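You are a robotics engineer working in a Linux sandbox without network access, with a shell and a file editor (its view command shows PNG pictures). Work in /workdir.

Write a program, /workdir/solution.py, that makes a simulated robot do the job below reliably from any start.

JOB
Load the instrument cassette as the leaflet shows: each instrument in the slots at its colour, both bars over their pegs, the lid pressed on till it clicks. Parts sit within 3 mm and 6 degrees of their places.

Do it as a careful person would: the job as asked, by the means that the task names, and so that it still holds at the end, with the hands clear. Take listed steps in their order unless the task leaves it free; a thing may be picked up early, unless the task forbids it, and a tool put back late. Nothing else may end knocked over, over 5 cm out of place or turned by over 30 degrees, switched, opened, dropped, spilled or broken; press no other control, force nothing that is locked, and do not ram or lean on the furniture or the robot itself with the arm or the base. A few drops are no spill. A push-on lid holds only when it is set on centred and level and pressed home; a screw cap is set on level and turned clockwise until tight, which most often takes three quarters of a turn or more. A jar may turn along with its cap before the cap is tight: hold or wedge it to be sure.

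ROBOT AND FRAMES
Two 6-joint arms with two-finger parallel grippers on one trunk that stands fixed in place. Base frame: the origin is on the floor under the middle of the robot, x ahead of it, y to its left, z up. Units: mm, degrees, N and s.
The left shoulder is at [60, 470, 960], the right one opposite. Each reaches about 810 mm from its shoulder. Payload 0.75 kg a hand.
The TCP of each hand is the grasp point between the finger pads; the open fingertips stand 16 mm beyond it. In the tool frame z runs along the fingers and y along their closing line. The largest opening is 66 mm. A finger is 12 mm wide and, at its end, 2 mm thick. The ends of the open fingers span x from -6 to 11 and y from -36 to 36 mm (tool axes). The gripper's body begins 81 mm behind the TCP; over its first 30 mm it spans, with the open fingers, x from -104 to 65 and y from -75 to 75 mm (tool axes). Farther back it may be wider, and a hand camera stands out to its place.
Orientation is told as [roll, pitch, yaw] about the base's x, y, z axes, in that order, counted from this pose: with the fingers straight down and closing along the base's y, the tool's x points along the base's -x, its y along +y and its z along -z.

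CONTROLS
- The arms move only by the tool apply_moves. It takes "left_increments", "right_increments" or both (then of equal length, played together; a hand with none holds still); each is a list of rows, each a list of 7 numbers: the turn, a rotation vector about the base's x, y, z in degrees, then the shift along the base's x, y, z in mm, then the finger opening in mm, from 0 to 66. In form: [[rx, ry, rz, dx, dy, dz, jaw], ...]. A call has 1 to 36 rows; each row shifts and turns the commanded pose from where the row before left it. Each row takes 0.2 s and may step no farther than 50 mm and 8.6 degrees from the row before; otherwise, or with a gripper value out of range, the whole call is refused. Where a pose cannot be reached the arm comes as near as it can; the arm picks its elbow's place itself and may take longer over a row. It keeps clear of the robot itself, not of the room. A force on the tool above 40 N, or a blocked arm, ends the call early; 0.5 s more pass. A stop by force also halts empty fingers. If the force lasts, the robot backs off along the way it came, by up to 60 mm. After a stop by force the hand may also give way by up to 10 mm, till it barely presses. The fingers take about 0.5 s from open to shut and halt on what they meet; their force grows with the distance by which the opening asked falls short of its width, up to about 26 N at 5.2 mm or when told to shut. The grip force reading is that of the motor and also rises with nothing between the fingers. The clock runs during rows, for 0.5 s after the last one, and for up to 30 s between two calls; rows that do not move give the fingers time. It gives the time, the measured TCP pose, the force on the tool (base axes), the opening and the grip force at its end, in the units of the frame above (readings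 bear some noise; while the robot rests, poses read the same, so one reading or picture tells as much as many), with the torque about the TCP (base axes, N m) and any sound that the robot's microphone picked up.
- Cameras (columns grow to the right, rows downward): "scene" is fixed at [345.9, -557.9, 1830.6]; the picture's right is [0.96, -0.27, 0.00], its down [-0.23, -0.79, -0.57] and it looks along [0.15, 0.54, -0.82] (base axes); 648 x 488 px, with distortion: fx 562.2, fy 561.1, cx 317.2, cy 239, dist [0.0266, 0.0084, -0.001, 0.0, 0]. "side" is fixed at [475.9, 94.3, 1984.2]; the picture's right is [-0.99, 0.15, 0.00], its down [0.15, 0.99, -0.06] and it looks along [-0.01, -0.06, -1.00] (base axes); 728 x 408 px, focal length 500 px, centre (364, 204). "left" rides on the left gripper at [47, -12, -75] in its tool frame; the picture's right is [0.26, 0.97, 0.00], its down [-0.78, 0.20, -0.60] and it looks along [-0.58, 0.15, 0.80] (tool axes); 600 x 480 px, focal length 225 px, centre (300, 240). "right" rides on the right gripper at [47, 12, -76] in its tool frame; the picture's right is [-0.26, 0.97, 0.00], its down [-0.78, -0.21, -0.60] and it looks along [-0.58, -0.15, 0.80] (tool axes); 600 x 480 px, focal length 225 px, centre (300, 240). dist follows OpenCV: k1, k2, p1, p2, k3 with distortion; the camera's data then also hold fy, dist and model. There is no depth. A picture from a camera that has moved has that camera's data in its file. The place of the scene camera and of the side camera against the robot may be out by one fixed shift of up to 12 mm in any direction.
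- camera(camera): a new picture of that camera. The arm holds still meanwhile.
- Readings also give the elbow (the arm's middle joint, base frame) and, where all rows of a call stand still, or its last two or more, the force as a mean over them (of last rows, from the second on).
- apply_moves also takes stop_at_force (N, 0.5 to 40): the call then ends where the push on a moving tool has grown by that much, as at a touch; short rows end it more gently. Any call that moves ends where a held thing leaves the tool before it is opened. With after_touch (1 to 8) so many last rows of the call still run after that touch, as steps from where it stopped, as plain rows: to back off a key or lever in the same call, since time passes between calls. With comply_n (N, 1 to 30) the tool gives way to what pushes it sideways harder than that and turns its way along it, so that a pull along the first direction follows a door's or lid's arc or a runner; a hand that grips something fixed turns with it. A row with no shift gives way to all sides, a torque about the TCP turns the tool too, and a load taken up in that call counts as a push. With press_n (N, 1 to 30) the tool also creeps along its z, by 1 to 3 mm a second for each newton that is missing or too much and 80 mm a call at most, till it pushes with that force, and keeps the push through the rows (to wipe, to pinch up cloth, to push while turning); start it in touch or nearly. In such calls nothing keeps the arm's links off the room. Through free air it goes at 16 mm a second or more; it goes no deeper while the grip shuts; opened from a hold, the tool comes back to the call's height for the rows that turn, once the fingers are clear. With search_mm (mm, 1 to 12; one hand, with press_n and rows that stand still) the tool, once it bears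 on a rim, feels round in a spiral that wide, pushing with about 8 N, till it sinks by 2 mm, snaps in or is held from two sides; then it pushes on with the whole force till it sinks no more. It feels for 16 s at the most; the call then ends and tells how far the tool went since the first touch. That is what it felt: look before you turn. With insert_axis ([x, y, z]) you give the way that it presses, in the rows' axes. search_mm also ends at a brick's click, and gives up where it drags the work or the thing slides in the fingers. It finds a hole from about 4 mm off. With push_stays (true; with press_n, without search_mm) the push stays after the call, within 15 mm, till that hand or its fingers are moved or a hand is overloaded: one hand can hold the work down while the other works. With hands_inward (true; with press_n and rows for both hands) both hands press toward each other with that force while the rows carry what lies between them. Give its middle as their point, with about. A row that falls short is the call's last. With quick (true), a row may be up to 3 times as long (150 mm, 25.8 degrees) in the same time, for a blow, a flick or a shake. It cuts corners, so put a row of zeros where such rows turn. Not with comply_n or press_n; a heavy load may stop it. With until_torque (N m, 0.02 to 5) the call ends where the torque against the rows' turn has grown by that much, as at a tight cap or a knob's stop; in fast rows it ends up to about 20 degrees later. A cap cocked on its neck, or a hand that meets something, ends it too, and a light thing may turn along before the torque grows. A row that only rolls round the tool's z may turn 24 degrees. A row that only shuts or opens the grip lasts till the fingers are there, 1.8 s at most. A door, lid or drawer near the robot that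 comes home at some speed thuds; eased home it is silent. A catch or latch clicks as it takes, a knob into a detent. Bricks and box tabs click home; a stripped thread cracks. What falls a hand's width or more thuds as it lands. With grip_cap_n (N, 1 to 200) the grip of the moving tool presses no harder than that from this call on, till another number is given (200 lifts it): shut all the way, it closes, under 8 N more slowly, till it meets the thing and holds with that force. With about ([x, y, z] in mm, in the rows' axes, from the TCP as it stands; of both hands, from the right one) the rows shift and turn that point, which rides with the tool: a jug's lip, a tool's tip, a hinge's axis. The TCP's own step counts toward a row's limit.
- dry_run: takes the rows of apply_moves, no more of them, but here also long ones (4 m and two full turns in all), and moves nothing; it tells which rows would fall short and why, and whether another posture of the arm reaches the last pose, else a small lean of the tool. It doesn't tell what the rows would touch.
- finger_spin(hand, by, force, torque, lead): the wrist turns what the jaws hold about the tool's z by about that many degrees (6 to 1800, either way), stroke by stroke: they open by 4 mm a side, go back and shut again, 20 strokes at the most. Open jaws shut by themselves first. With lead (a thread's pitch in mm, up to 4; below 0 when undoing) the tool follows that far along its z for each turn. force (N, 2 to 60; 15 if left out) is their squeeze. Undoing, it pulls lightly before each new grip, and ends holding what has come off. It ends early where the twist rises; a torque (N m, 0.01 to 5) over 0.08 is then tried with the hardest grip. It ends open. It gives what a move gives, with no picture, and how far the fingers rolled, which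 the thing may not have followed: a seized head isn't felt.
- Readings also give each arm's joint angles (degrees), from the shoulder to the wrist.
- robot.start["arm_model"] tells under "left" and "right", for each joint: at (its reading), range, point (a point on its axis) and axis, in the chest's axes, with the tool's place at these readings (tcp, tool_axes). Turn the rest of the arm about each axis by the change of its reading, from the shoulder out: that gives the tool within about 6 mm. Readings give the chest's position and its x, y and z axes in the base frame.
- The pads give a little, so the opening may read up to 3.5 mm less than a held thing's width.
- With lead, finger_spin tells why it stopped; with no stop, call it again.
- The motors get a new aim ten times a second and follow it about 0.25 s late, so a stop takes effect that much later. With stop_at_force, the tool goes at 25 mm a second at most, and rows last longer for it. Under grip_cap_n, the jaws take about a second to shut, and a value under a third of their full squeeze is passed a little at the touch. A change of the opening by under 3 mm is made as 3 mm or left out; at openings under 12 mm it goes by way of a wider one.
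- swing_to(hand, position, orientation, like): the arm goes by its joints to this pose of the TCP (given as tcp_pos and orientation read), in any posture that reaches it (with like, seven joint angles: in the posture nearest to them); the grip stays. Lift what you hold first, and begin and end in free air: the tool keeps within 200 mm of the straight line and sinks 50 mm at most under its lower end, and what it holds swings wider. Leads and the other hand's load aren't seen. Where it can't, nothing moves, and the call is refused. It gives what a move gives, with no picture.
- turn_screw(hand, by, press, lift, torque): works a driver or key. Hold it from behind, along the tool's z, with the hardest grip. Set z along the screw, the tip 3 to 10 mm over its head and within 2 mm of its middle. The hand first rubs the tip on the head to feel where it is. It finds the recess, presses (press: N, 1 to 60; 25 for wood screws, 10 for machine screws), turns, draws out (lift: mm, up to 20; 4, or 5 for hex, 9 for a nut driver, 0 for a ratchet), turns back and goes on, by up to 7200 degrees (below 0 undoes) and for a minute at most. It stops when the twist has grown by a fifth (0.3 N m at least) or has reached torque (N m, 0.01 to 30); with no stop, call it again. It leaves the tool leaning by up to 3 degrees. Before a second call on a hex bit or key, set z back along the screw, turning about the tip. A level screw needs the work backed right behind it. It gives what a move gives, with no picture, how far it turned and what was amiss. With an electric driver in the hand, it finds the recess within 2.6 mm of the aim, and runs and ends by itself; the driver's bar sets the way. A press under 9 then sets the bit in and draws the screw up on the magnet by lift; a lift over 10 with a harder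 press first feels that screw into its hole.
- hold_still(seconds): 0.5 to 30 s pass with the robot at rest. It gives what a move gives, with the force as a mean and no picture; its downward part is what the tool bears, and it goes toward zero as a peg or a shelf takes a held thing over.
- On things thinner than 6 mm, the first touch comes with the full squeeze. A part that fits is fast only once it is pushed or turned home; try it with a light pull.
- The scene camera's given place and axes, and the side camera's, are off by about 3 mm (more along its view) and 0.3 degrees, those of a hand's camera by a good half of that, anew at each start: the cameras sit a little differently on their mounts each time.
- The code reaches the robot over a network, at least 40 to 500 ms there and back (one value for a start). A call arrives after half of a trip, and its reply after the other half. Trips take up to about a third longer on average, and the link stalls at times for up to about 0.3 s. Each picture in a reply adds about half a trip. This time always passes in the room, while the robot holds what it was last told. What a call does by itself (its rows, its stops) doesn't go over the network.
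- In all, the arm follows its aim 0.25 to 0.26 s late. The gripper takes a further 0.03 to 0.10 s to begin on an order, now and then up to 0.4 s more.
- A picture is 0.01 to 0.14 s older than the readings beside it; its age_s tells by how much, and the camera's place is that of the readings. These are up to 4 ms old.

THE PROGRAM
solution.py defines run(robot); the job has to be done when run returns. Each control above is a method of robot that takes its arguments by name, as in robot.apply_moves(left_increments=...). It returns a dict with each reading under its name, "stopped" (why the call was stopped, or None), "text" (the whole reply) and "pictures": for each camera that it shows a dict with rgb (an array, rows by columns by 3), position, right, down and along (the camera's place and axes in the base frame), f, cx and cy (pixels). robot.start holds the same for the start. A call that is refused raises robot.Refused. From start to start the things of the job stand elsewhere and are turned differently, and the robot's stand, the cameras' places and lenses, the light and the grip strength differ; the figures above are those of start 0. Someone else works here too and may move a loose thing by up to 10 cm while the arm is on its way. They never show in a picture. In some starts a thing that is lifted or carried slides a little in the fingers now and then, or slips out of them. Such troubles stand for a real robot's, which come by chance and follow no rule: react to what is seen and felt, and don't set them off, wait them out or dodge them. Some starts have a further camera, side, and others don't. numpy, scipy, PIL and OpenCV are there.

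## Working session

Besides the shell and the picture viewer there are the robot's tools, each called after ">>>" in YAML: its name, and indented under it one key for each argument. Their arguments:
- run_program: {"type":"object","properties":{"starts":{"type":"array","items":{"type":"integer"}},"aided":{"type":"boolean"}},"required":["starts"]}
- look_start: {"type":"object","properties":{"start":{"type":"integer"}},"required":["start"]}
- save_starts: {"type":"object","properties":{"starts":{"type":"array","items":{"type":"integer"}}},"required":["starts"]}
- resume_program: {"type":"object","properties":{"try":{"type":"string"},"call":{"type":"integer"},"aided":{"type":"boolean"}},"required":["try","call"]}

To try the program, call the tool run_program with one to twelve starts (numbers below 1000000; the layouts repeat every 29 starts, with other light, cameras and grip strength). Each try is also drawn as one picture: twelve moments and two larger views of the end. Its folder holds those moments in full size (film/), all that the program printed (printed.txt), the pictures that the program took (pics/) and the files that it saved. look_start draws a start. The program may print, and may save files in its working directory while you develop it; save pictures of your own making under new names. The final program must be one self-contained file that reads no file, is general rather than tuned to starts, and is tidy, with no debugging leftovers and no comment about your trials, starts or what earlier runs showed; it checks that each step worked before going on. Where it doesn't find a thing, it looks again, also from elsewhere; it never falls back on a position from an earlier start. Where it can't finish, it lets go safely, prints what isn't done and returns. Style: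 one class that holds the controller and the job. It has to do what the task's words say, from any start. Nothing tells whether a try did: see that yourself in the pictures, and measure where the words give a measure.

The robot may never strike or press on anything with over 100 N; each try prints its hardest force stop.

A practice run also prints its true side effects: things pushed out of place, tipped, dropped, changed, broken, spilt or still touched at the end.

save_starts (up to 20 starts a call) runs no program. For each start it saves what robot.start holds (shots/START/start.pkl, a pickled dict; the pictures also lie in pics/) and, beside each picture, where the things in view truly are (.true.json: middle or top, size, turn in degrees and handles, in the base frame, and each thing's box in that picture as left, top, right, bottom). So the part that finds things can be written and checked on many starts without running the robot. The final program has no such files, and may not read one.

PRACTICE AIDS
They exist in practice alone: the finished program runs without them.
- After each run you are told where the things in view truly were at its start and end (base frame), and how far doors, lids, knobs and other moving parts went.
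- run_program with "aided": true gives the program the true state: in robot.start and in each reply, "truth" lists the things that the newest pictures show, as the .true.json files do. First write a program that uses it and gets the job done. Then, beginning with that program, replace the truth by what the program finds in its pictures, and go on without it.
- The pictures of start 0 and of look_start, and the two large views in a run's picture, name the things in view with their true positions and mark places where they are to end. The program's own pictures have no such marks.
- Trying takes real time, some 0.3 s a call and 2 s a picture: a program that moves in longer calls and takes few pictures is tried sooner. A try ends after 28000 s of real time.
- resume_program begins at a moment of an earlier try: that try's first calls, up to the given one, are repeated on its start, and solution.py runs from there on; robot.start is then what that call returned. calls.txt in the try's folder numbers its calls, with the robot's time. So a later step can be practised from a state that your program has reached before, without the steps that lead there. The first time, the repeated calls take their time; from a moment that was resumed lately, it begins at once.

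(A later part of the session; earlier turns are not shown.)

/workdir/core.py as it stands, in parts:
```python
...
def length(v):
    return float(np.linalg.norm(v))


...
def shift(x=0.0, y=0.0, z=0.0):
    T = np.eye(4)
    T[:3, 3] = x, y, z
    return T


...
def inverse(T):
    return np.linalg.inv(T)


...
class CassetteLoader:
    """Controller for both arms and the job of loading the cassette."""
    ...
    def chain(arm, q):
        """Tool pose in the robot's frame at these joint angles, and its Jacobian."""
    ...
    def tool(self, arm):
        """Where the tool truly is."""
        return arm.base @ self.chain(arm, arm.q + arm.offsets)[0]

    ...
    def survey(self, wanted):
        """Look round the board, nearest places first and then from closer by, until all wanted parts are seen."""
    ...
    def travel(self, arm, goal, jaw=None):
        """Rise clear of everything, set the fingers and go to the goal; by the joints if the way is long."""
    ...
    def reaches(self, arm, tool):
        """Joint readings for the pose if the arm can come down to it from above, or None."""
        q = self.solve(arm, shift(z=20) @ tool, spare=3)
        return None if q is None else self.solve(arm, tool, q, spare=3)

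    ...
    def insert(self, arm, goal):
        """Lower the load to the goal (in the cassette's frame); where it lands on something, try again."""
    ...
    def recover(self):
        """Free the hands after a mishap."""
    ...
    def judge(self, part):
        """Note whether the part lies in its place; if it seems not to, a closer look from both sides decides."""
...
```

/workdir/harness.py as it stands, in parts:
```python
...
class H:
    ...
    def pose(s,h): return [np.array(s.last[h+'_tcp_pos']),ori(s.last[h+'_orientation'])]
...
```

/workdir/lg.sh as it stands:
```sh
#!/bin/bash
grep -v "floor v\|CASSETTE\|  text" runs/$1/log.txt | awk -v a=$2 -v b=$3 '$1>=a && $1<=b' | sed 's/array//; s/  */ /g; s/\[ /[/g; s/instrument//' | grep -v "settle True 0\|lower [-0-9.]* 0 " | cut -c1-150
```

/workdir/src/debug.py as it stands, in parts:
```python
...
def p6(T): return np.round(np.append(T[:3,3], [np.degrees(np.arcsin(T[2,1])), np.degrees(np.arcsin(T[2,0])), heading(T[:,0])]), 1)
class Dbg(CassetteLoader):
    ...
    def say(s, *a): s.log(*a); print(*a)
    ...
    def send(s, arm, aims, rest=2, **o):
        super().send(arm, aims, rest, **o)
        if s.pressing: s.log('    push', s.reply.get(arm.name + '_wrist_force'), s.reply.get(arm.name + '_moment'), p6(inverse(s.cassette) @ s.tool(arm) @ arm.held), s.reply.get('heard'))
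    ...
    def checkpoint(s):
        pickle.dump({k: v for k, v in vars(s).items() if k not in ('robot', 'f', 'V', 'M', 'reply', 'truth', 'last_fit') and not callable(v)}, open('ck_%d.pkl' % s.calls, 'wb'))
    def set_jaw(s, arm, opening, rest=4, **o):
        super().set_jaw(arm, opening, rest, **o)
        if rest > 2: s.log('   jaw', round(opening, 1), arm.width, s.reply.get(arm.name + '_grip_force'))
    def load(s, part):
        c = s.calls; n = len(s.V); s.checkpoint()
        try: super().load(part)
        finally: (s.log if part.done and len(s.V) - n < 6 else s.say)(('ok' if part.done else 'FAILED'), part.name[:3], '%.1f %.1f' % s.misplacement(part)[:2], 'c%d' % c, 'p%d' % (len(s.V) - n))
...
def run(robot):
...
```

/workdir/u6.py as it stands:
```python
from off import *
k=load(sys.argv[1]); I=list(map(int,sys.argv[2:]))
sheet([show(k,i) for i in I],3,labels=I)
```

```bash
cd /workdir && sed -i "s/^RESUME = .*/RESUME = None/" src/debug.py; cat > src/x_bars.py <<'E'
class Loose:
    def __init__(s, robot): s._r = robot; s.on = False
    def __getattr__(s, n): return getattr(s._r, n)
    def apply_moves(s, **o):
        if s.on:
            s.on = False; (key, rows), = o.items()
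            o = {key: [r[:6] + [30.0 if i >= len(rows) - 4 else r[6]] for i, r in enumerate(rows)]}
        return s._r.apply_moves(**o)
def body(k):
    rng = np.random.default_rng(int(np.asarray(k.robot.start['pictures']['left']['rgb']).sum()) % 100000)
    drops = {'first bar': 3, 'second bar': 3}; origin = {}
    k.robot = Loose(k.robot); insert, send, recover, load = k.insert, k.send, k.recover, k.load; fuse = []
    def insert2(arm, goal):
        n = arm.load.name
        if drops.get(n) and length((goal - arm.load.home)[:3, 3]) < 1:
            if n in origin:
                back = shift(*(origin[n] - goal[:2, 3])) @ k.cassette @ goal @ inverse(arm.held)
                if k.reaches(arm, shift(z=15) @ back) is not None: k.travel(arm, back)
            origin.setdefault(n, arm.load.pose[:2, 3])
            drops[n] -= 1; end = (k.cassette @ goal @ inverse(arm.held))[:2, 3]
            fuse[:] = end, max(14, length(k.tool(arm)[:2, 3] - end) * rng.uniform(0.1, 0.95))
        try: insert(arm, goal)
        finally: fuse.clear()
    class Dropped(Exception): pass
    def send2(arm, aims, rest=2):
        hit = [i for i, a in enumerate(aims) if fuse and arm.load and length((arm.base @ k.chain(arm, a + arm.offsets)[0])[:2, 3] - fuse[0]) < fuse[1]]
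        if not hit: return send(arm, aims, rest)
        fuse.clear(); k.robot.on = True
        try: send(arm, aims[:hit[0] + 2], 2)
        except RuntimeError: pass
        k.set_jaw(arm, 0)
        raise Dropped()
    def load2(part):
        while True:
            try: return CassetteLoader.load(k, part)
            except Dropped:
                k.recover(); c = k.calls; k.survey([part]); k.judge(part); k.say('DROP', part.name[:3], p6(part.pose).round().astype(int), 'c%d' % c)
    def recover2():
        k.checkpoint(); recover()
    k.insert, k.send, k.recover, k.load = insert2, send2, recover2, load2
    k.run()
_print = print
def print(*a, **o):
    if not str(a[0]).endswith(': ') and ('file' in o or '!!' not in str(a[0])): _print(*a, **o)
E
./mk.sh bars
```

```text
(no output)
```

>>> run_program:
  starts: [426,427,428,429,430,431,432,433]

```text
start 426: the program ran to its end; ended at 539 s after 265 calls; force stops 0; side effects: none; picture: runs/049_start426/film.png
truly, at the start (base frame, mm): blue mirror middle [481.0, 196.0, 925.0], turned -95.0 degrees; red explorer middle [474.0, 290.0, 925.0], turned -95.0 degrees; green scaler middle [461.0, 135.0, 925.0], turned -95.0 degrees; yellow excavator middle [472.0, 259.0, 925.0], turned -95.0 degrees; purple plugger middle [464.0, 166.0, 925.0], turned -95.0 degrees; orange burnisher middle [469.0, 228.0, 925.0], turned -95.0 degrees; retaining bar middle [611.0, 189.0, 921.0], turned -95.0 degrees; retaining bar middle [594.0, -10.0, 921.0], turned -95.0 degrees; cassette lid middle [452.0, -213.0, 922.0], turned -95.0 degrees; instrument cassette middle [451.0, 9.0, 927.0], turned -95.0 degrees; instrument board middle [489.0, -6.0, 914.0], turned -95.0 degrees
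truly, at the end (base frame, mm): blue mirror middle [471.0, 70.0, 926.0], turned -95.0 degrees; red explorer middle [453.0, 47.0, 926.0], turned -95.0 degrees; green scaler middle [451.0, 22.0, 926.0], turned -95.0 degrees; yellow excavator middle [451.0, -3.0, 926.0], turned -95.0 degrees; purple plugger middle [448.0, -28.0, 926.0], turned -95.0 degrees; orange burnisher middle [445.0, -53.0, 926.0], turned -95.0 degrees; retaining bar middle [532.0, 150.0, 934.0], turned -136.0 degrees; retaining bar middle [594.0, -10.0, 921.0], turned -95.0 degrees; cassette lid middle [452.0, -213.0, 922.0], turned -95.0 degrees; folded scrub top middle [700.0, -504.0, 929.0], turned -94.0 degrees; folded scrub top middle [706.0, -500.0, 909.0], turned -96.0 degrees; rumpled scrub top middle [747.0, 455.0, 944.0], its own corners (two of the hem, then the upper outer ends) [[747.0, 361.0, 903.0], [729.0, 468.0, 902.0], [869.0, 364.0, 912.0], [681.0, 392.0, 901.0]], the middle of its top edge [788.0, 563.0, 905.0], 12% lying open
DROP fir [106 166  -1   0   0 -89] c227
the left arm was stopped: stopped in row 4 (left hand): the held thing left the tool; the commanded pose is now the measured one
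Not in place: first bar, second bar, lid

start 427: the program ran to its end; ended at 1246 s after 605 calls; force stops 0; side effects: none; picture: runs/049_start427/film.png
truly, at the start (base frame, mm): blue mirror middle [460.0, 245.0, 925.0], turned -92.0 degrees; red explorer middle [448.0, 339.0, 925.0], turned -92.0 degrees; green scaler middle [443.0, 184.0, 925.0], turned -92.0 degrees; yellow excavator middle [447.0, 308.0, 925.0], turned -92.0 degrees; purple plugger middle [444.0, 215.0, 925.0], turned -92.0 degrees; orange burnisher middle [446.0, 277.0, 925.0], turned -92.0 degrees; retaining bar middle [590.0, 245.0, 921.0], turned -92.0 degrees; retaining bar middle [584.0, 46.0, 921.0], turned -92.0 degrees; cassette lid middle [452.0, -164.0, 922.0], turned -92.0 degrees; instrument cassette middle [439.0, 57.0, 927.0], turned -92.0 degrees; instrument board middle [478.0, 44.0, 914.0], turned -92.0 degrees
truly, at the end (base frame, mm): blue mirror middle [460.0, 119.0, 926.0], turned -92.0 degrees; red explorer middle [440.0, 95.0, 926.0], turned -92.0 degrees; green scaler middle [438.0, 70.0, 926.0], turned -92.0 degrees; yellow excavator middle [430.0, 45.0, 926.0], turned -92.0 degrees; purple plugger middle [431.0, 20.0, 926.0], turned -92.0 degrees; orange burnisher middle [426.0, -4.0, 926.0], turned -93.0 degrees; retaining bar middle [473.0, 56.0, 936.0], turned -92.0 degrees; retaining bar middle [405.0, 59.0, 936.0], turned -92.0 degrees; cassette lid middle [439.0, 57.0, 953.0], turned -92.0 degrees; rumpled scrub top middle [711.0, 518.0, 944.0], its own corners (two of the hem, then the upper outer ends) [[716.0, 424.0, 903.0], [693.0, 530.0, 902.0], [838.0, 434.0, 912.0], [649.0, 451.0, 901.0]], the middle of its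 top edge [747.0, 628.0, 905.0], 12% lying open; folded scrub top middle [714.0, -442.0, 929.0], turned -91.0 degrees; folded scrub top middle [720.0, -438.0, 909.0], turned -93.0 degrees; instrument cassette middle [439.0, 57.0, 927.0], turned -92.0 degrees
DROP fir [ 85  95  38   0   0 -90] c217
DROP fir [ 65  24  30  83  -7 -80] c246
DROP fir [118 163   0  90   0 -90] c319
DROP sec [ 60  -2  19   0   0 -90] c424
second bar: the fingers didn't get hold of it
DROP sec [ 66  -4  19   0   0 -93] c491
DROP sec [ 65  -2  19   0   0 -92] c520
The cassette is loaded and closed.

start 428: the program ran to its end; ended at 1256 s after 597 calls; force stops 0; side effects: none; picture: runs/049_start428/film.png
truly, at the start (base frame, mm): blue mirror middle [468.0, 234.0, 925.0], turned -97.0 degrees; red explorer middle [464.0, 328.0, 925.0], turned -97.0 degrees; green scaler middle [446.0, 174.0, 925.0], turned -97.0 degrees; yellow excavator middle [460.0, 297.0, 925.0], turned -97.0 degrees; purple plugger middle [449.0, 205.0, 925.0], turned -97.0 degrees; orange burnisher middle [457.0, 266.0, 925.0], turned -97.0 degrees; retaining bar middle [598.0, 223.0, 921.0], turned -97.0 degrees; retaining bar middle [574.0, 24.0, 921.0], turned -97.0 degrees; cassette lid middle [365.0, -162.0, 922.0], turned -92.0 degrees; instrument cassette middle [431.0, 48.0, 927.0], turned -97.0 degrees; instrument board middle [469.0, 32.0, 914.0], turned -97.0 degrees; folded scrub top middle [664.0, -473.0, 929.0], turned -95.0 degrees; folded scrub top middle [670.0, -469.0, 909.0], turned -98.0 degrees
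truly, at the end (base frame, mm): blue mirror middle [453.0, 109.0, 926.0], turned -97.0 degrees; red explorer middle [437.0, 85.0, 926.0], turned -97.0 degrees; green scaler middle [432.0, 61.0, 926.0], turned -97.0 degrees; yellow excavator middle [427.0, 36.0, 926.0], turned -97.0 degrees; purple plugger middle [427.0, 11.0, 926.0], turned -97.0 degrees; orange burnisher middle [424.0, -14.0, 926.0], turned -97.0 degrees; retaining bar middle [464.0, 44.0, 936.0], turned -97.0 degrees; retaining bar middle [397.0, 53.0, 936.0], turned -97.0 degrees; cassette lid middle [431.0, 48.0, 953.0], turned -96.0 degrees; folded scrub top middle [664.0, -473.0, 929.0], turned -95.0 degrees; folded scrub top middle [670.0, -469.0, 909.0], turned -98.0 degrees; rumpled scrub top middle [741.0, 485.0, 944.0], its own corners (two of the hem, then the upper outer ends) [[739.0, 391.0, 903.0], [724.0, 498.0, 902.0], [860.0, 390.0, 912.0], [674.0, 423.0, 901.0]], the middle of its top edge [786.0, 591.0, 905.0], 12% lying open; instrument cassette middle [431.0, 48.0, 927.0], turned -97.0 degrees
DROP fir [ 71  51  31  81  -9 -98] c216
DROP fir [  12   13   29    0   -5 -103] c282
DROP fir [  16    9   29    0   -5 -101] c318
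DROP sec [ 78  -2  21   0   0 -90] c392
DRAW c401 [ 77.6  -2.8  20.6   0.   -0.  -90.5] -> [ 71.   -3.7  20.4   0.   -0.  -97.5]
DROP sec [  9  -1  24  90   0 -86] c444
DROP sec [ 33  42  38   0   0 -51] c513
The cassette is loaded and closed.

start 429: the program ran to its end; ended at 831 s after 388 calls; force stops 0; side effects: none; picture: runs/049_start429/film.png
truly, at the start (base frame, mm): blue mirror middle [560.0, 302.0, 925.0], turned -89.0 degrees; red explorer middle [544.0, 395.0, 925.0], turned -89.0 degrees; green scaler middle [546.0, 240.0, 925.0], turned -89.0 degrees; yellow excavator middle [545.0, 364.0, 925.0], turned -89.0 degrees; purple plugger middle [546.0, 271.0, 925.0], turned -89.0 degrees; orange burnisher middle [545.0, 333.0, 925.0], turned -89.0 degrees; retaining bar middle [690.0, 308.0, 921.0], turned -89.0 degrees; retaining bar middle [692.0, 108.0, 921.0], turned -89.0 degrees; cassette lid middle [525.0, -142.0, 920.0], turned 177.0 degrees; instrument cassette middle [547.0, 114.0, 927.0], turned -89.0 degrees; instrument board middle [587.0, 102.0, 914.0], turned -89.0 degrees
truly, at the end (base frame, mm): blue mirror middle [562.0, 177.0, 926.0], turned -89.0 degrees; red explorer middle [547.0, 152.0, 926.0], turned -89.0 degrees; green scaler middle [546.0, 126.0, 926.0], turned -89.0 degrees; yellow excavator middle [546.0, 102.0, 926.0], turned -89.0 degrees; purple plugger middle [547.0, 77.0, 926.0], turned -89.0 degrees; orange burnisher middle [546.0, 51.0, 926.0], turned -89.0 degrees; retaining bar middle [753.0, 315.0, 905.0], turned -84.0 degrees; retaining bar middle [692.0, 108.0, 921.0], turned -89.0 degrees; cassette lid middle [525.0, -142.0, 920.0], turned 177.0 degrees; instrument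 cassette middle [547.0, 114.0, 927.0], turned -89.0 degrees
DROP fir [205 201  -9   0   0 -84] c219
DRAW c229 [204.8 200.9  -8.6   0.    0.  -84. ] -> [208.4 200.3 -11.1   0.    0.  -84.6]
DRAW c244 [208.4 200.3 -11.1   0.    0.  -84.6] -> [208.4 200.3 -11.1   0.    0.  -84.6]
first bar: there is no way to get at it
DRAW c254 [208.4 200.2 -10.4   0.    0.  -84.6] -> [208.4 200.2 -10.4   0.    0.  -84.6]
first bar: there is no way to get at it
DRAW c264 [207.5 199.2  -8.2   0.   -0.  -84.6] -> [207.5 199.2  -8.2   0.   -0.  -84.6]
first bar: there is no way to get at it
DRAW c274 [207.5 199.2  -9.2   0.    0.  -84.6] -> [207.5 199.2  -9.2   0.    0.  -84.6]
first bar: there is no way to get at it
DRAW c284 [207.6 199.2  -8.9   0.    0.  -84.6] -> [207.6 199.2  -8.9   0.    0.  -84.6]
first bar: there is no way to get at it
DRAW c294 [207.6 199.2  -8.1   0.   -0.  -84.6] -> [207.6 199.2  -8.1   0.   -0.  -84.6]
first bar: there is no way to get at it
DRAW c304 [208.1 199.8 -10.    0.    0.  -84.6] -> [208.1 199.8 -10.    0.    0.  -84.6]
first bar: there is no way to get at it
DRAW c314 [208.3 199.8 -10.2   0.    0.  -84.6] -> [208.3 199.8 -10.2   0.    0.  -84.6]
first bar: there is no way to get at it
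DRAW c324 [208.8 197.7 -11.2   0.    0.  -84.6] -> [208.8 197.7 -11.2   0.    0.  -84.6]
first bar: there is no way to get at it
DRAW c334 [207.7 199.3  -8.4   0.    0.  -84.6] -> [207.7 199.3  -8.4   0.    0.  -84.6]
first bar: there is no way to get at it
DRAW c350 [208.5 198.1 -10.9   0.    0.  -84.6] -> [208.5 198.1 -10.9   0.    0.  -84.6]
first bar: there is no way to get at it
DRAW c360 [206.9 199.3  -7.4   0.   -0.  -84.6] -> [208.9 199.3  -9.1   0.    0.  -84.8]
DRAW c380 [208.9 199.3  -9.1   0.    0.  -84.8] -> [208.9 199.3  -9.1   0.    0.  -84.8]
first bar: there is no way to get at it
giving up on the first bar
Not in place: first bar, second bar, lid

start 430: the program ran to its end; ended at 441 s after 221 calls; force stops 0; side effects: none; picture: runs/049_start430/film.png
truly, at the start (base frame, mm): blue mirror middle [525.0, 211.0, 925.0], turned -95.0 degrees; red explorer middle [518.0, 305.0, 925.0], turned -95.0 degrees; green scaler middle [506.0, 151.0, 925.0], turned -95.0 degrees; yellow excavator middle [516.0, 274.0, 925.0], turned -95.0 degrees; purple plugger middle [508.0, 182.0, 925.0], turned -95.0 degrees; orange burnisher middle [513.0, 243.0, 925.0], turned -95.0 degrees; retaining bar middle [656.0, 205.0, 921.0], turned -95.0 degrees; retaining bar middle [639.0, 6.0, 921.0], turned -95.0 degrees; cassette lid middle [497.0, -197.0, 922.0], turned -95.0 degrees; instrument cassette middle [495.0, 24.0, 927.0], turned -95.0 degrees; instrument board middle [534.0, 9.0, 914.0], turned -95.0 degrees
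truly, at the end (base frame, mm): blue mirror middle [516.0, 86.0, 926.0], turned -95.0 degrees; red explorer middle [497.0, 62.0, 926.0], turned -95.0 degrees; green scaler middle [496.0, 37.0, 926.0], turned -95.0 degrees; yellow excavator middle [494.0, 12.0, 926.0], turned -95.0 degrees; purple plugger middle [492.0, -13.0, 926.0], turned -95.0 degrees; orange burnisher middle [491.0, -38.0, 926.0], turned -95.0 degrees; retaining bar middle [622.0, 166.0, 915.0], turned -105.0 degrees; retaining bar middle [639.0, 6.0, 921.0], turned -95.0 degrees; cassette lid middle [497.0, -197.0, 922.0], turned -95.0 degrees
the left arm was stopped: stopped in row 10 (left hand): the arm was blocked; the commanded pose is now the measured one
Not in place: first bar, second bar, lid

start 431: the program ran to its end; ended at 1191 s after 588 calls; force stops 0; side effects: none; picture: runs/049_start431/film.png
truly, at the start (base frame, mm): blue mirror middle [477.0, 229.0, 925.0], turned -94.0 degrees; red explorer middle [469.0, 323.0, 925.0], turned -94.0 degrees; green scaler middle [459.0, 168.0, 925.0], turned -94.0 degrees; yellow excavator middle [467.0, 292.0, 925.0], turned -94.0 degrees; purple plugger middle [461.0, 199.0, 925.0], turned -94.0 degrees; orange burnisher middle [465.0, 261.0, 925.0], turned -94.0 degrees; retaining bar middle [608.0, 225.0, 921.0], turned -94.0 degrees; retaining bar middle [595.0, 26.0, 921.0], turned -94.0 degrees; cassette lid middle [423.0, -196.0, 922.0], turned -94.0 degrees; instrument cassette middle [451.0, 42.0, 927.0], turned -94.0 degrees; instrument board middle [490.0, 28.0, 914.0], turned -94.0 degrees
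truly, at the end (base frame, mm): blue mirror middle [470.0, 104.0, 926.0], turned -94.0 degrees; red explorer middle [453.0, 80.0, 926.0], turned -94.0 degrees; green scaler middle [452.0, 54.0, 926.0], turned -94.0 degrees; yellow excavator middle [449.0, 30.0, 926.0], turned -94.0 degrees; purple plugger middle [448.0, 5.0, 926.0], turned -94.0 degrees; orange burnisher middle [447.0, -20.0, 926.0], turned -93.0 degrees; retaining bar middle [485.0, 40.0, 936.0], turned -94.0 degrees; retaining bar middle [416.0, 45.0, 936.0], turned -94.0 degrees; cassette lid middle [450.0, 42.0, 953.0], turned -94.0 degrees; folded scrub top middle [710.0, -466.0, 929.0], turned -92.0 degrees; folded scrub top middle [716.0, -462.0, 909.0], turned -95.0 degrees; rumpled scrub top middle [738.0, 494.0, 944.0], its own corners (two of the hem, then the upper outer ends) [[740.0, 400.0, 903.0], [720.0, 506.0, 902.0], [861.0, 406.0, 912.0], [674.0, 429.0, 901.0]], the middle of its top edge [777.0, 602.0, 905.0], 12% lying open; instrument cassette middle [450.0, 42.0, 927.0], turned -94.0 degrees
DROP fir [114 174   1  90   0 -91] c233
DROP fir [ 41  46  38   0   0 -43] c304
DROP fir [ 39  40  38   0   0 -49] c336
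first bar: the left arm was stopped: stopped in row 13 (left hand): the held thing left the tool; the commanded pose is now the measured one
DROP sec [ 16  -3  22   0   0 -88] c425
DRAW c434 [ 17.2  -3.5  22.5   0.   -0.  -88.5] -> [  2.4  -0.9  22.7   0.   -0.  -85.6]
DROP sec [ -3   1  23   0   0 -86] c475
DROP sec [ -6   1  23   0   0 -86] c506
The cassette is loaded and closed.

start 432: the program ran to its end; ended at 1571 s after 543 calls; force stops 0; side effects: none; picture: runs/049_start432/film.png
truly, at the start (base frame, mm): blue mirror middle [513.0, 216.0, 925.0], turned -100.0 degrees; red explorer middle [514.0, 310.0, 925.0], turned -100.0 degrees; green scaler middle [488.0, 158.0, 925.0], turned -100.0 degrees; yellow excavator middle [509.0, 280.0, 925.0], turned -100.0 degrees; purple plugger middle [493.0, 188.0, 925.0], turned -100.0 degrees; orange burnisher middle [504.0, 249.0, 925.0], turned -100.0 degrees; retaining bar middle [642.0, 198.0, 921.0], turned -100.0 degrees; retaining bar middle [608.0, 1.0, 921.0], turned -100.0 degrees; cassette lid middle [448.0, -188.0, 922.0], turned -100.0 degrees; instrument cassette middle [466.0, 33.0, 927.0], turned -100.0 degrees; instrument board middle [503.0, 14.0, 914.0], turned -100.0 degrees
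truly, at the end (base frame, mm): blue mirror middle [482.0, 99.0, 926.0], turned -97.0 degrees; red explorer middle [463.0, 76.0, 926.0], turned -98.0 degrees; green scaler middle [460.0, 51.0, 926.0], turned -98.0 degrees; yellow excavator middle [457.0, 26.0, 926.0], turned -97.0 degrees; purple plugger middle [455.0, 2.0, 926.0], turned -97.0 degrees; orange burnisher middle [450.0, -23.0, 926.0], turned -97.0 degrees; retaining bar middle [486.0, 36.0, 936.0], turned -102.0 degrees; retaining bar middle [457.0, 24.0, 943.0], turned 20.0 degrees; cassette lid middle [448.0, -188.0, 922.0], turned -100.0 degrees; folded scrub top middle [669.0, -500.0, 929.0], turned -99.0 degrees; folded scrub top middle [675.0, -497.0, 909.0], turned -101.0 degrees; instrument cassette middle [459.0, 39.0, 927.0], turned -97.0 degrees
DROP fir [100 114  -1   0   0 -85] c221
DROP fir [ 70  57  31   0 -10 -89] c252
DROP fir [ 75  46  30   0 -10 -84] c279
DROP sec [134  -9   8   0   0 -85] c340
DROP sec [111 -11   4   0   0 -95] c377
  CASSETTE MOVED [-7.8  4.8  0.   0.   0.   2.8]
second bar: the right arm was stopped: stopped in row 28 (right hand): the held thing left the tool; the commanded pose is now the measured one
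DRAW c435 [27.1 -0.1 22.4  0.   0.  84.5] -> [27.1 -0.1 22.4  0.   0.  84.5]
second bar: there is no way to get at it
DRAW c445 [26.8 -0.  22.6  0.  -0.  84.5] -> [26.8 -0.  22.6  0.  -0.  84.5]
second bar: there is no way to get at it
DRAW c455 [26.9 -0.1 22.5  0.  -0.  84.5] -> [26.9 -0.1 22.5  0.  -0.  84.5]
second bar: there is no way to get at it
DRAW c465 [26.9 -0.1 22.3  0.   0.  84.5] -> [26.9 -0.1 22.3  0.   0.  84.5]
second bar: there is no way to get at it
DRAW c475 [26.9 -0.1 22.4  0.  -0.  84.5] -> [26.9 -0.1 22.4  0.  -0.  84.5]
second bar: there is no way to get at it
DRAW c485 [26.9 -0.1 22.5  0.  -0.  84.5] -> [26.9 -0.1 22.5  0.  -0.  84.5]
second bar: there is no way to get at it
DRAW c495 [26.9 -0.1 22.4  0.   0.  84.5] -> [26.9 -0.1 22.4  0.   0.  84.5]
second bar: there is no way to get at it
DRAW c505 [26.8 -0.1 22.7  0.  -0.  84.5] -> [26.8 -0.1 22.7  0.  -0.  84.5]
second bar: there is no way to get at it
DRAW c515 [26.8 -0.1 22.6  0.  -0.  84.5] -> [26.8 -0.1 22.6  0.  -0.  84.5]
second bar: there is no way to get at it
DRAW c525 [26.9  0.  22.5  0.   0.  84.5] -> [26.9  0.  22.5  0.   0.  84.5]
second bar: there is no way to get at it
DRAW c535 [27.1 -0.2 22.1 -0.   0.  84.5] -> [27.1 -0.2 22.1 -0.   0.  84.5]
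second bar: there is no way to get at it
giving up on the second bar
Not in place: second bar, lid

start 433: the program ran to its end; ended at 1526 s after 641 calls; force stops 0; side effects: none; picture: runs/049_start433/film.png
truly, at the start (base frame, mm): blue mirror middle [419.0, 242.0, 925.0], turned -82.0 degrees; red explorer middle [391.0, 332.0, 925.0], turned -82.0 degrees; green scaler middle [413.0, 179.0, 925.0], turned -82.0 degrees; yellow excavator middle [395.0, 301.0, 925.0], turned -82.0 degrees; purple plugger middle [408.0, 209.0, 925.0], turned -82.0 degrees; orange burnisher middle [400.0, 271.0, 925.0], turned -82.0 degrees; retaining bar middle [547.0, 265.0, 921.0], turned -82.0 degrees; retaining bar middle [576.0, 67.0, 921.0], turned -82.0 degrees; cassette lid middle [482.0, -162.0, 922.0], turned -82.0 degrees; instrument cassette middle [431.0, 53.0, 927.0], turned -82.0 degrees; instrument board middle [472.0, 47.0, 914.0], turned -82.0 degrees
truly, at the end (base frame, mm): blue mirror middle [415.0, 115.0, 925.0], turned -81.0 degrees; red explorer middle [425.0, 92.0, 926.0], turned -82.0 degrees; green scaler middle [426.0, 67.0, 926.0], turned -82.0 degrees; yellow excavator middle [435.0, 42.0, 926.0], turned -81.0 degrees; purple plugger middle [427.0, 16.0, 926.0], turned -82.0 degrees; orange burnisher middle [430.0, -9.0, 926.0], turned -82.0 degrees; retaining bar middle [464.0, 60.0, 936.0], turned -81.0 degrees; retaining bar middle [397.0, 50.0, 936.0], turned -81.0 degrees; cassette lid middle [431.0, 55.0, 953.0], turned -81.0 degrees; rumpled scrub top middle [618.0, 555.0, 944.0], its own corners (two of the hem, then the upper outer ends) [[640.0, 463.0, 903.0], [598.0, 563.0, 902.0], [758.0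, 494.0, 912.0], [569.0, 478.0, 901.0]], the middle of its top edge [635.0, 669.0, 905.0], 12% lying open; instrument cassette middle [431.0, 55.0, 927.0], turned -82.0 degrees
DROP fir [103 118  -1   0   0 -90] c195
DROP fir [ 72  59  32   0 -10 -96] c224
DROP fir [143 185   6   0   0 -96] c253
DROP sec [ 58  -4  19   0   0 -90] c322
second bar: the fingers didn't get hold of it
DROP sec [ 61   1  19   0   0 -98] c415
DROP sec [  24    4   22    0    0 -106] c449
The cassette is loaded and closed.
```

```bash
cd /workdir && ./lg.sh 049_start427 420 470 | grep -v "settle" ; echo; ./lg.sh 049_start433 320 395 | grep -v settle; echo;  ./lg.sh 049_start430 200 221; echo; ./lg.sh 049_start432 375 436 | grep -v settle
```

```text
420 jaw 0 0.0 26.2
422 jaw 7.0 6.0 0.1
429 spot v80 second bar [68.2 -11. 3.1 0. 0. -90.2] ((311, 273, 340, -1.53, 1), ([1.95, -0.81]))
433 spot v82+ second bar [60.5 -1.5 19. -0. -0. -90.2] ((378, 179, 291, -0.48, 1), ([0.17, 0.33]))
433 DROP sec [60 -2 19 0 0 -90] c424
433 PLAN second bar left z [0.48 -0.16 -0.86] y [-0.14 -0.98 0.1 ] off -25.0 jaw 24.6 goal [-34. 0. 23.5 0. 0. -90. ] 5.3
438 spot v83 second bar [60. -1.1 19. -0. -0. -90.1] ((290, 244, 292, -0.71, 0), ([-2.94, -0.3 ]))
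440 spot v84 second bar [60.5 -1.5 19. 0. 0. -90. ] ((261, 215, 261, 0.02, 0), ([-0.1 , -1.48]))
445 lower 4.3 2 [1.2 0.6 4.3 1.2 0.6 4.3] F [-2.3, 2.0, 7.1]
449 lower 4.6 2 [0.7 -2.6 4.7 0.5 -2.6 4.5] F [-2.7, 1.2, 3.7]
454 lower 4.0 2 [0.3 -0.4 4. 0.7 -0.4 4.1] F [-7.3, 3.6, 5.3]
456 jaw 31.3 28.2 0.2
463 spot v85 second bar [65.6 -11.1 0.4 0. 0. -90. ] ((271, 258, 320, -1.03, 1), ([2.82, -0.82]))
467 spot v87+ second bar [60.8 -1.5 18.7 0. -0. -89.9] ((392, 179, 307, -0.86, 1), ([0.57, -0.06]))
467 PLAN second bar left z [0.5 -0.07 -0.87] y [-0.14 -0.99 -0. ] off 0.0 jaw 23.7 goal [-34. 0. 23.5 0. 0. -90. ] 2.8

320 jaw 7.0 5.9 0.1
327 spot v66 second bar [55.4 -4.7 25.8 0. 0. -89.9] ((301, 284, 340, -0.14, 1), ([0.09, 0.6 ]))
331 spot v68+ second bar [58.3 -3.6 19.2 0. 0. -89.9] ((347, 121, 329, -0.59, 1), ([1.39, 0.34]))
331 DROP sec [58 -4 19 0 0 -90] c322
331 PLAN second bar left z [0.47 -0.26 -0.84] y [-0.14 -0.96 0.22] off 0.0 jaw 22.6 goal [-34. 0. 23.5 0. 0. -90. ] 34.4
336 spot v69 second bar [57.4 -3.7 20.9 -4.7 -0. -89.8] ((316, 296, 327, -0.8, 1), ([-6.76, 0.53]))
338 spot v70 second bar [57. -3.3 20.8 -5.9 -0. -89.8] ((293, 273, 317, -1.72, 1), ([-6.11, 0.85]))
342 lower 4.6 2 [1.6 0.4 4.6 1.4 0.4 4.6] F [-6.4, 3.8, 6.5]
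345 lower 3.6 2 [-1.2 0.7 3.7 -0.8 0.7 3.5] F [-2.0, 1.3, 4.5]
346 lower 3.8 1 [-1.5 0.8 4. -1. 0.8 3.5] F [3.8, -2.6, 6.8]
349 lower 4.5 2 [-0.5 -0.2 4.8 -0.6 -0.2 4.2] F [-5.1, 3.5, 4.9]
351 jaw 29.4 28.1 0.1
358 spot v71 second bar [41.5 -6.4 7.2 -0. -0. -113.2] ((238, 228, 340, 0.31, 0), ([-0.4 , 1.39]))
362 spot v73+ second bar [40.1 1.2 27.1 0. -2.7 -112.5] ((501, 234, 298, -0.31, 1), ([2.72, 2.76]))
362 PLAN second bar left z [0.5 -0.09 -0.86] y [-0. -0.99 0.1 ] off -50.0 jaw 26.9 goal [-34. 0. 23.5 0. 0. -90. ] 4.5
367 spot v74 second bar False None
372 spot v75 second bar [40.4 2.1 26. 0. -0. -112.9] ((262, 247, 324, 0.4, 1), ([-0.51, 0.91]))
376 spot v77+ second bar [40.1 1.1 27.2 0. -2.7 -112.5] ((480, 225, 285, -0.27, 1), ([2.17, 2.77]))
376 PLAN second bar left z [0.5 -0.09 -0.86] y [-0. -0.99 0.1 ] off -50.0 jaw 26.9 goal [-34. 0. 23.5 0. 0. -90. ] 5.9
381 spot v78 second bar False None
387 spot v79 second bar [64.4 -14.5 0.9 0. 0. -89.1] ((245, 229, 340, 0.08, 1), ([0.09, -0.13]))
391 spot v81+ second bar [61.4 -3.9 18.7 3.5 0. -89.1] ((475, 221, 291, 0.03, 1), ([5.79, -0.18]))
391 PLAN second bar left z [0.48 -0.16 -0.86] y [-0.14 -0.98 0.1 ] off 20.0 jaw 24.6 goal [-34. 0. 23.5 0. 0. -90. ] 2.5

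200 spot v45 first bar [145.5 192.7 8.2 0. -0. -90. ] ((339, 339, 340, -0.02, 1), ([0.4 , 0.11]))
204 settle True 3 [1.5 0.9 0.2 1.5 0.9 0.4] -> [-0.4 0.9 -2.5 -0.3 0.9 -2.2] F [4.6, -0.4, -0.5]
205 lower -1.8 1 [-1.9 0.9 -2. -1.5 0.9 -1.6] F [-6.7, 1.4, 0.1]
206 settle True 1 [-1.9 0.9 -2. -1.5 0.9 -1.6] -> [-0.3 -0.6 -2.2 -0.4 -0.6 -2.3] F [-6.8, 1.2, -0.3]
207 jaw 0 12.9 32.4
211 jaw 0 12.2 32.3
213 !! 213 stopped in row 10 (left hand): the arm was blocked; the commanded pose is now the measured one | ['stops so far: 1', 'stopped in row 10 (le
214 jaw 18.2 18.4 0.1
218 jaw 25.4 25.3 0.0

375 jaw 7.0 6.0 0.0
383 spot v72 second bar [111.7 -10.8 2.3 0. -0. -95.1] ((167, 149, 340, -0.12, 1), ([0.17, -0.86]))
387 spot v74+ second bar [111. -11.3 4. 0. -0. -95.1] ((148, 51, 313, 0.13, 1), ([-0.02, -2.09]))
387 DROP sec [111 -11 4 0 0 -95] c377
387 NO PLAN second bar 55.6
390 jaw 0 2.7 32.0
393 jaw 10.0 9.6 0.0
397 PLAN second bar right z [-0.43 0.04 -0.9 ] y [-0.4 0.89 0.22] off 78.0 jaw 31.6 goal [-34. 0. 23.5 0. 0. -90. ] 50.9
403 spot v76 second bar [119.8 -21. 4. 90. 0. -97.9] ((105, 97, 212, -0.07, 0), ([7.63, -0.14]))
403 PLAN second bar right z [-0.66 -0.75 0.08] y [0. -0.1 -0.99] off 78.0 jaw 16.4 goal [-42.4 -42.4 39.5 38. 0. 135. ] 24.4
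406 spot v77 second bar [119.9 -21.4 4. 90. 0. -97.9] ((224, 219, 283, -1.8, 0), ([-5.28, -2.11]))
408 spot v78 second bar [120. -21.5 4. 90. 0. -97.9] ((223, 223, 243, -1.93, 0), ([-6.82, 1.03]))
411 lower -0.4 1 [-1.8 -1.1 -0.5 -1.9 -1.1 -0.3] F [-3.4, -2.1, 2.6]
413 jaw 0 9.3 31.7
417 !! 417 stopped in row 28 (right hand): the held thing left the tool; the commanded pose is now the measured one | ['stopped in row 28 (right hand)
419 jaw 7.0 6.0 0.2
431 spot v79 second bar [33.5 -1.4 6.4 0. 0. 84.5] ((263, 240, 340, -0.59, 1), ([-1.47, -1.26]))
435 spot v81+ second bar [27.1 -0.1 22.4 0. 0. 84.5] ((520, 235, 290, -0.01, 1), ([-1.8 , 0.04]))
435 NO PLAN second bar 136.6
435 DRAW c435 [27.1 -0.1 22.4 0. 0. 84.5] -> [27.1 -0.1 22.4 0. 0. 84.5]
```

```bash
cd /workdir && python3 u6.py 049_start432 73 74 76 77 79 80; sed -n '205,222p' runs/049_start430/calls.txt | cut -c1-170; grep -n "^2[01][0-9]" runs/049_start430/log.txt | grep "!!\|text" | cut -c1-260
```

```text
205 404.3 s apply_moves
206 405.9 s apply_moves
207 407.7 s apply_moves
208 409.8 s apply_moves
209 411.8 s apply_moves
210 414.8 s apply_moves
211 416.6 s apply_moves
212 418.0 s apply_moves
213 420.8 s apply_moves
214 422.8 s apply_moves
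215 425.5 s apply_moves
216 427.7 s apply_moves
217 429.1 s apply_moves
218 431.5 s apply_moves
219 434.3 s apply_moves
220 436.1 s apply_moves
221 441.2 s apply_moves
169:213    !! 213 stopped in row 10 (left hand): the arm was blocked; the commanded pose is now the measured one | ['stops so far: 1', 'stopped in row 10 (left hand): the arm was blocked; the commanded pose is now the measured one']
170:214    text ['stops so far: 1']
172:215    text ['stops so far: 1']
173:216    text ['stops so far: 1']
174:217    text ['stops so far: 1']
175:218    text ['stops so far: 1']
177:219    text ['stops so far: 1']
```

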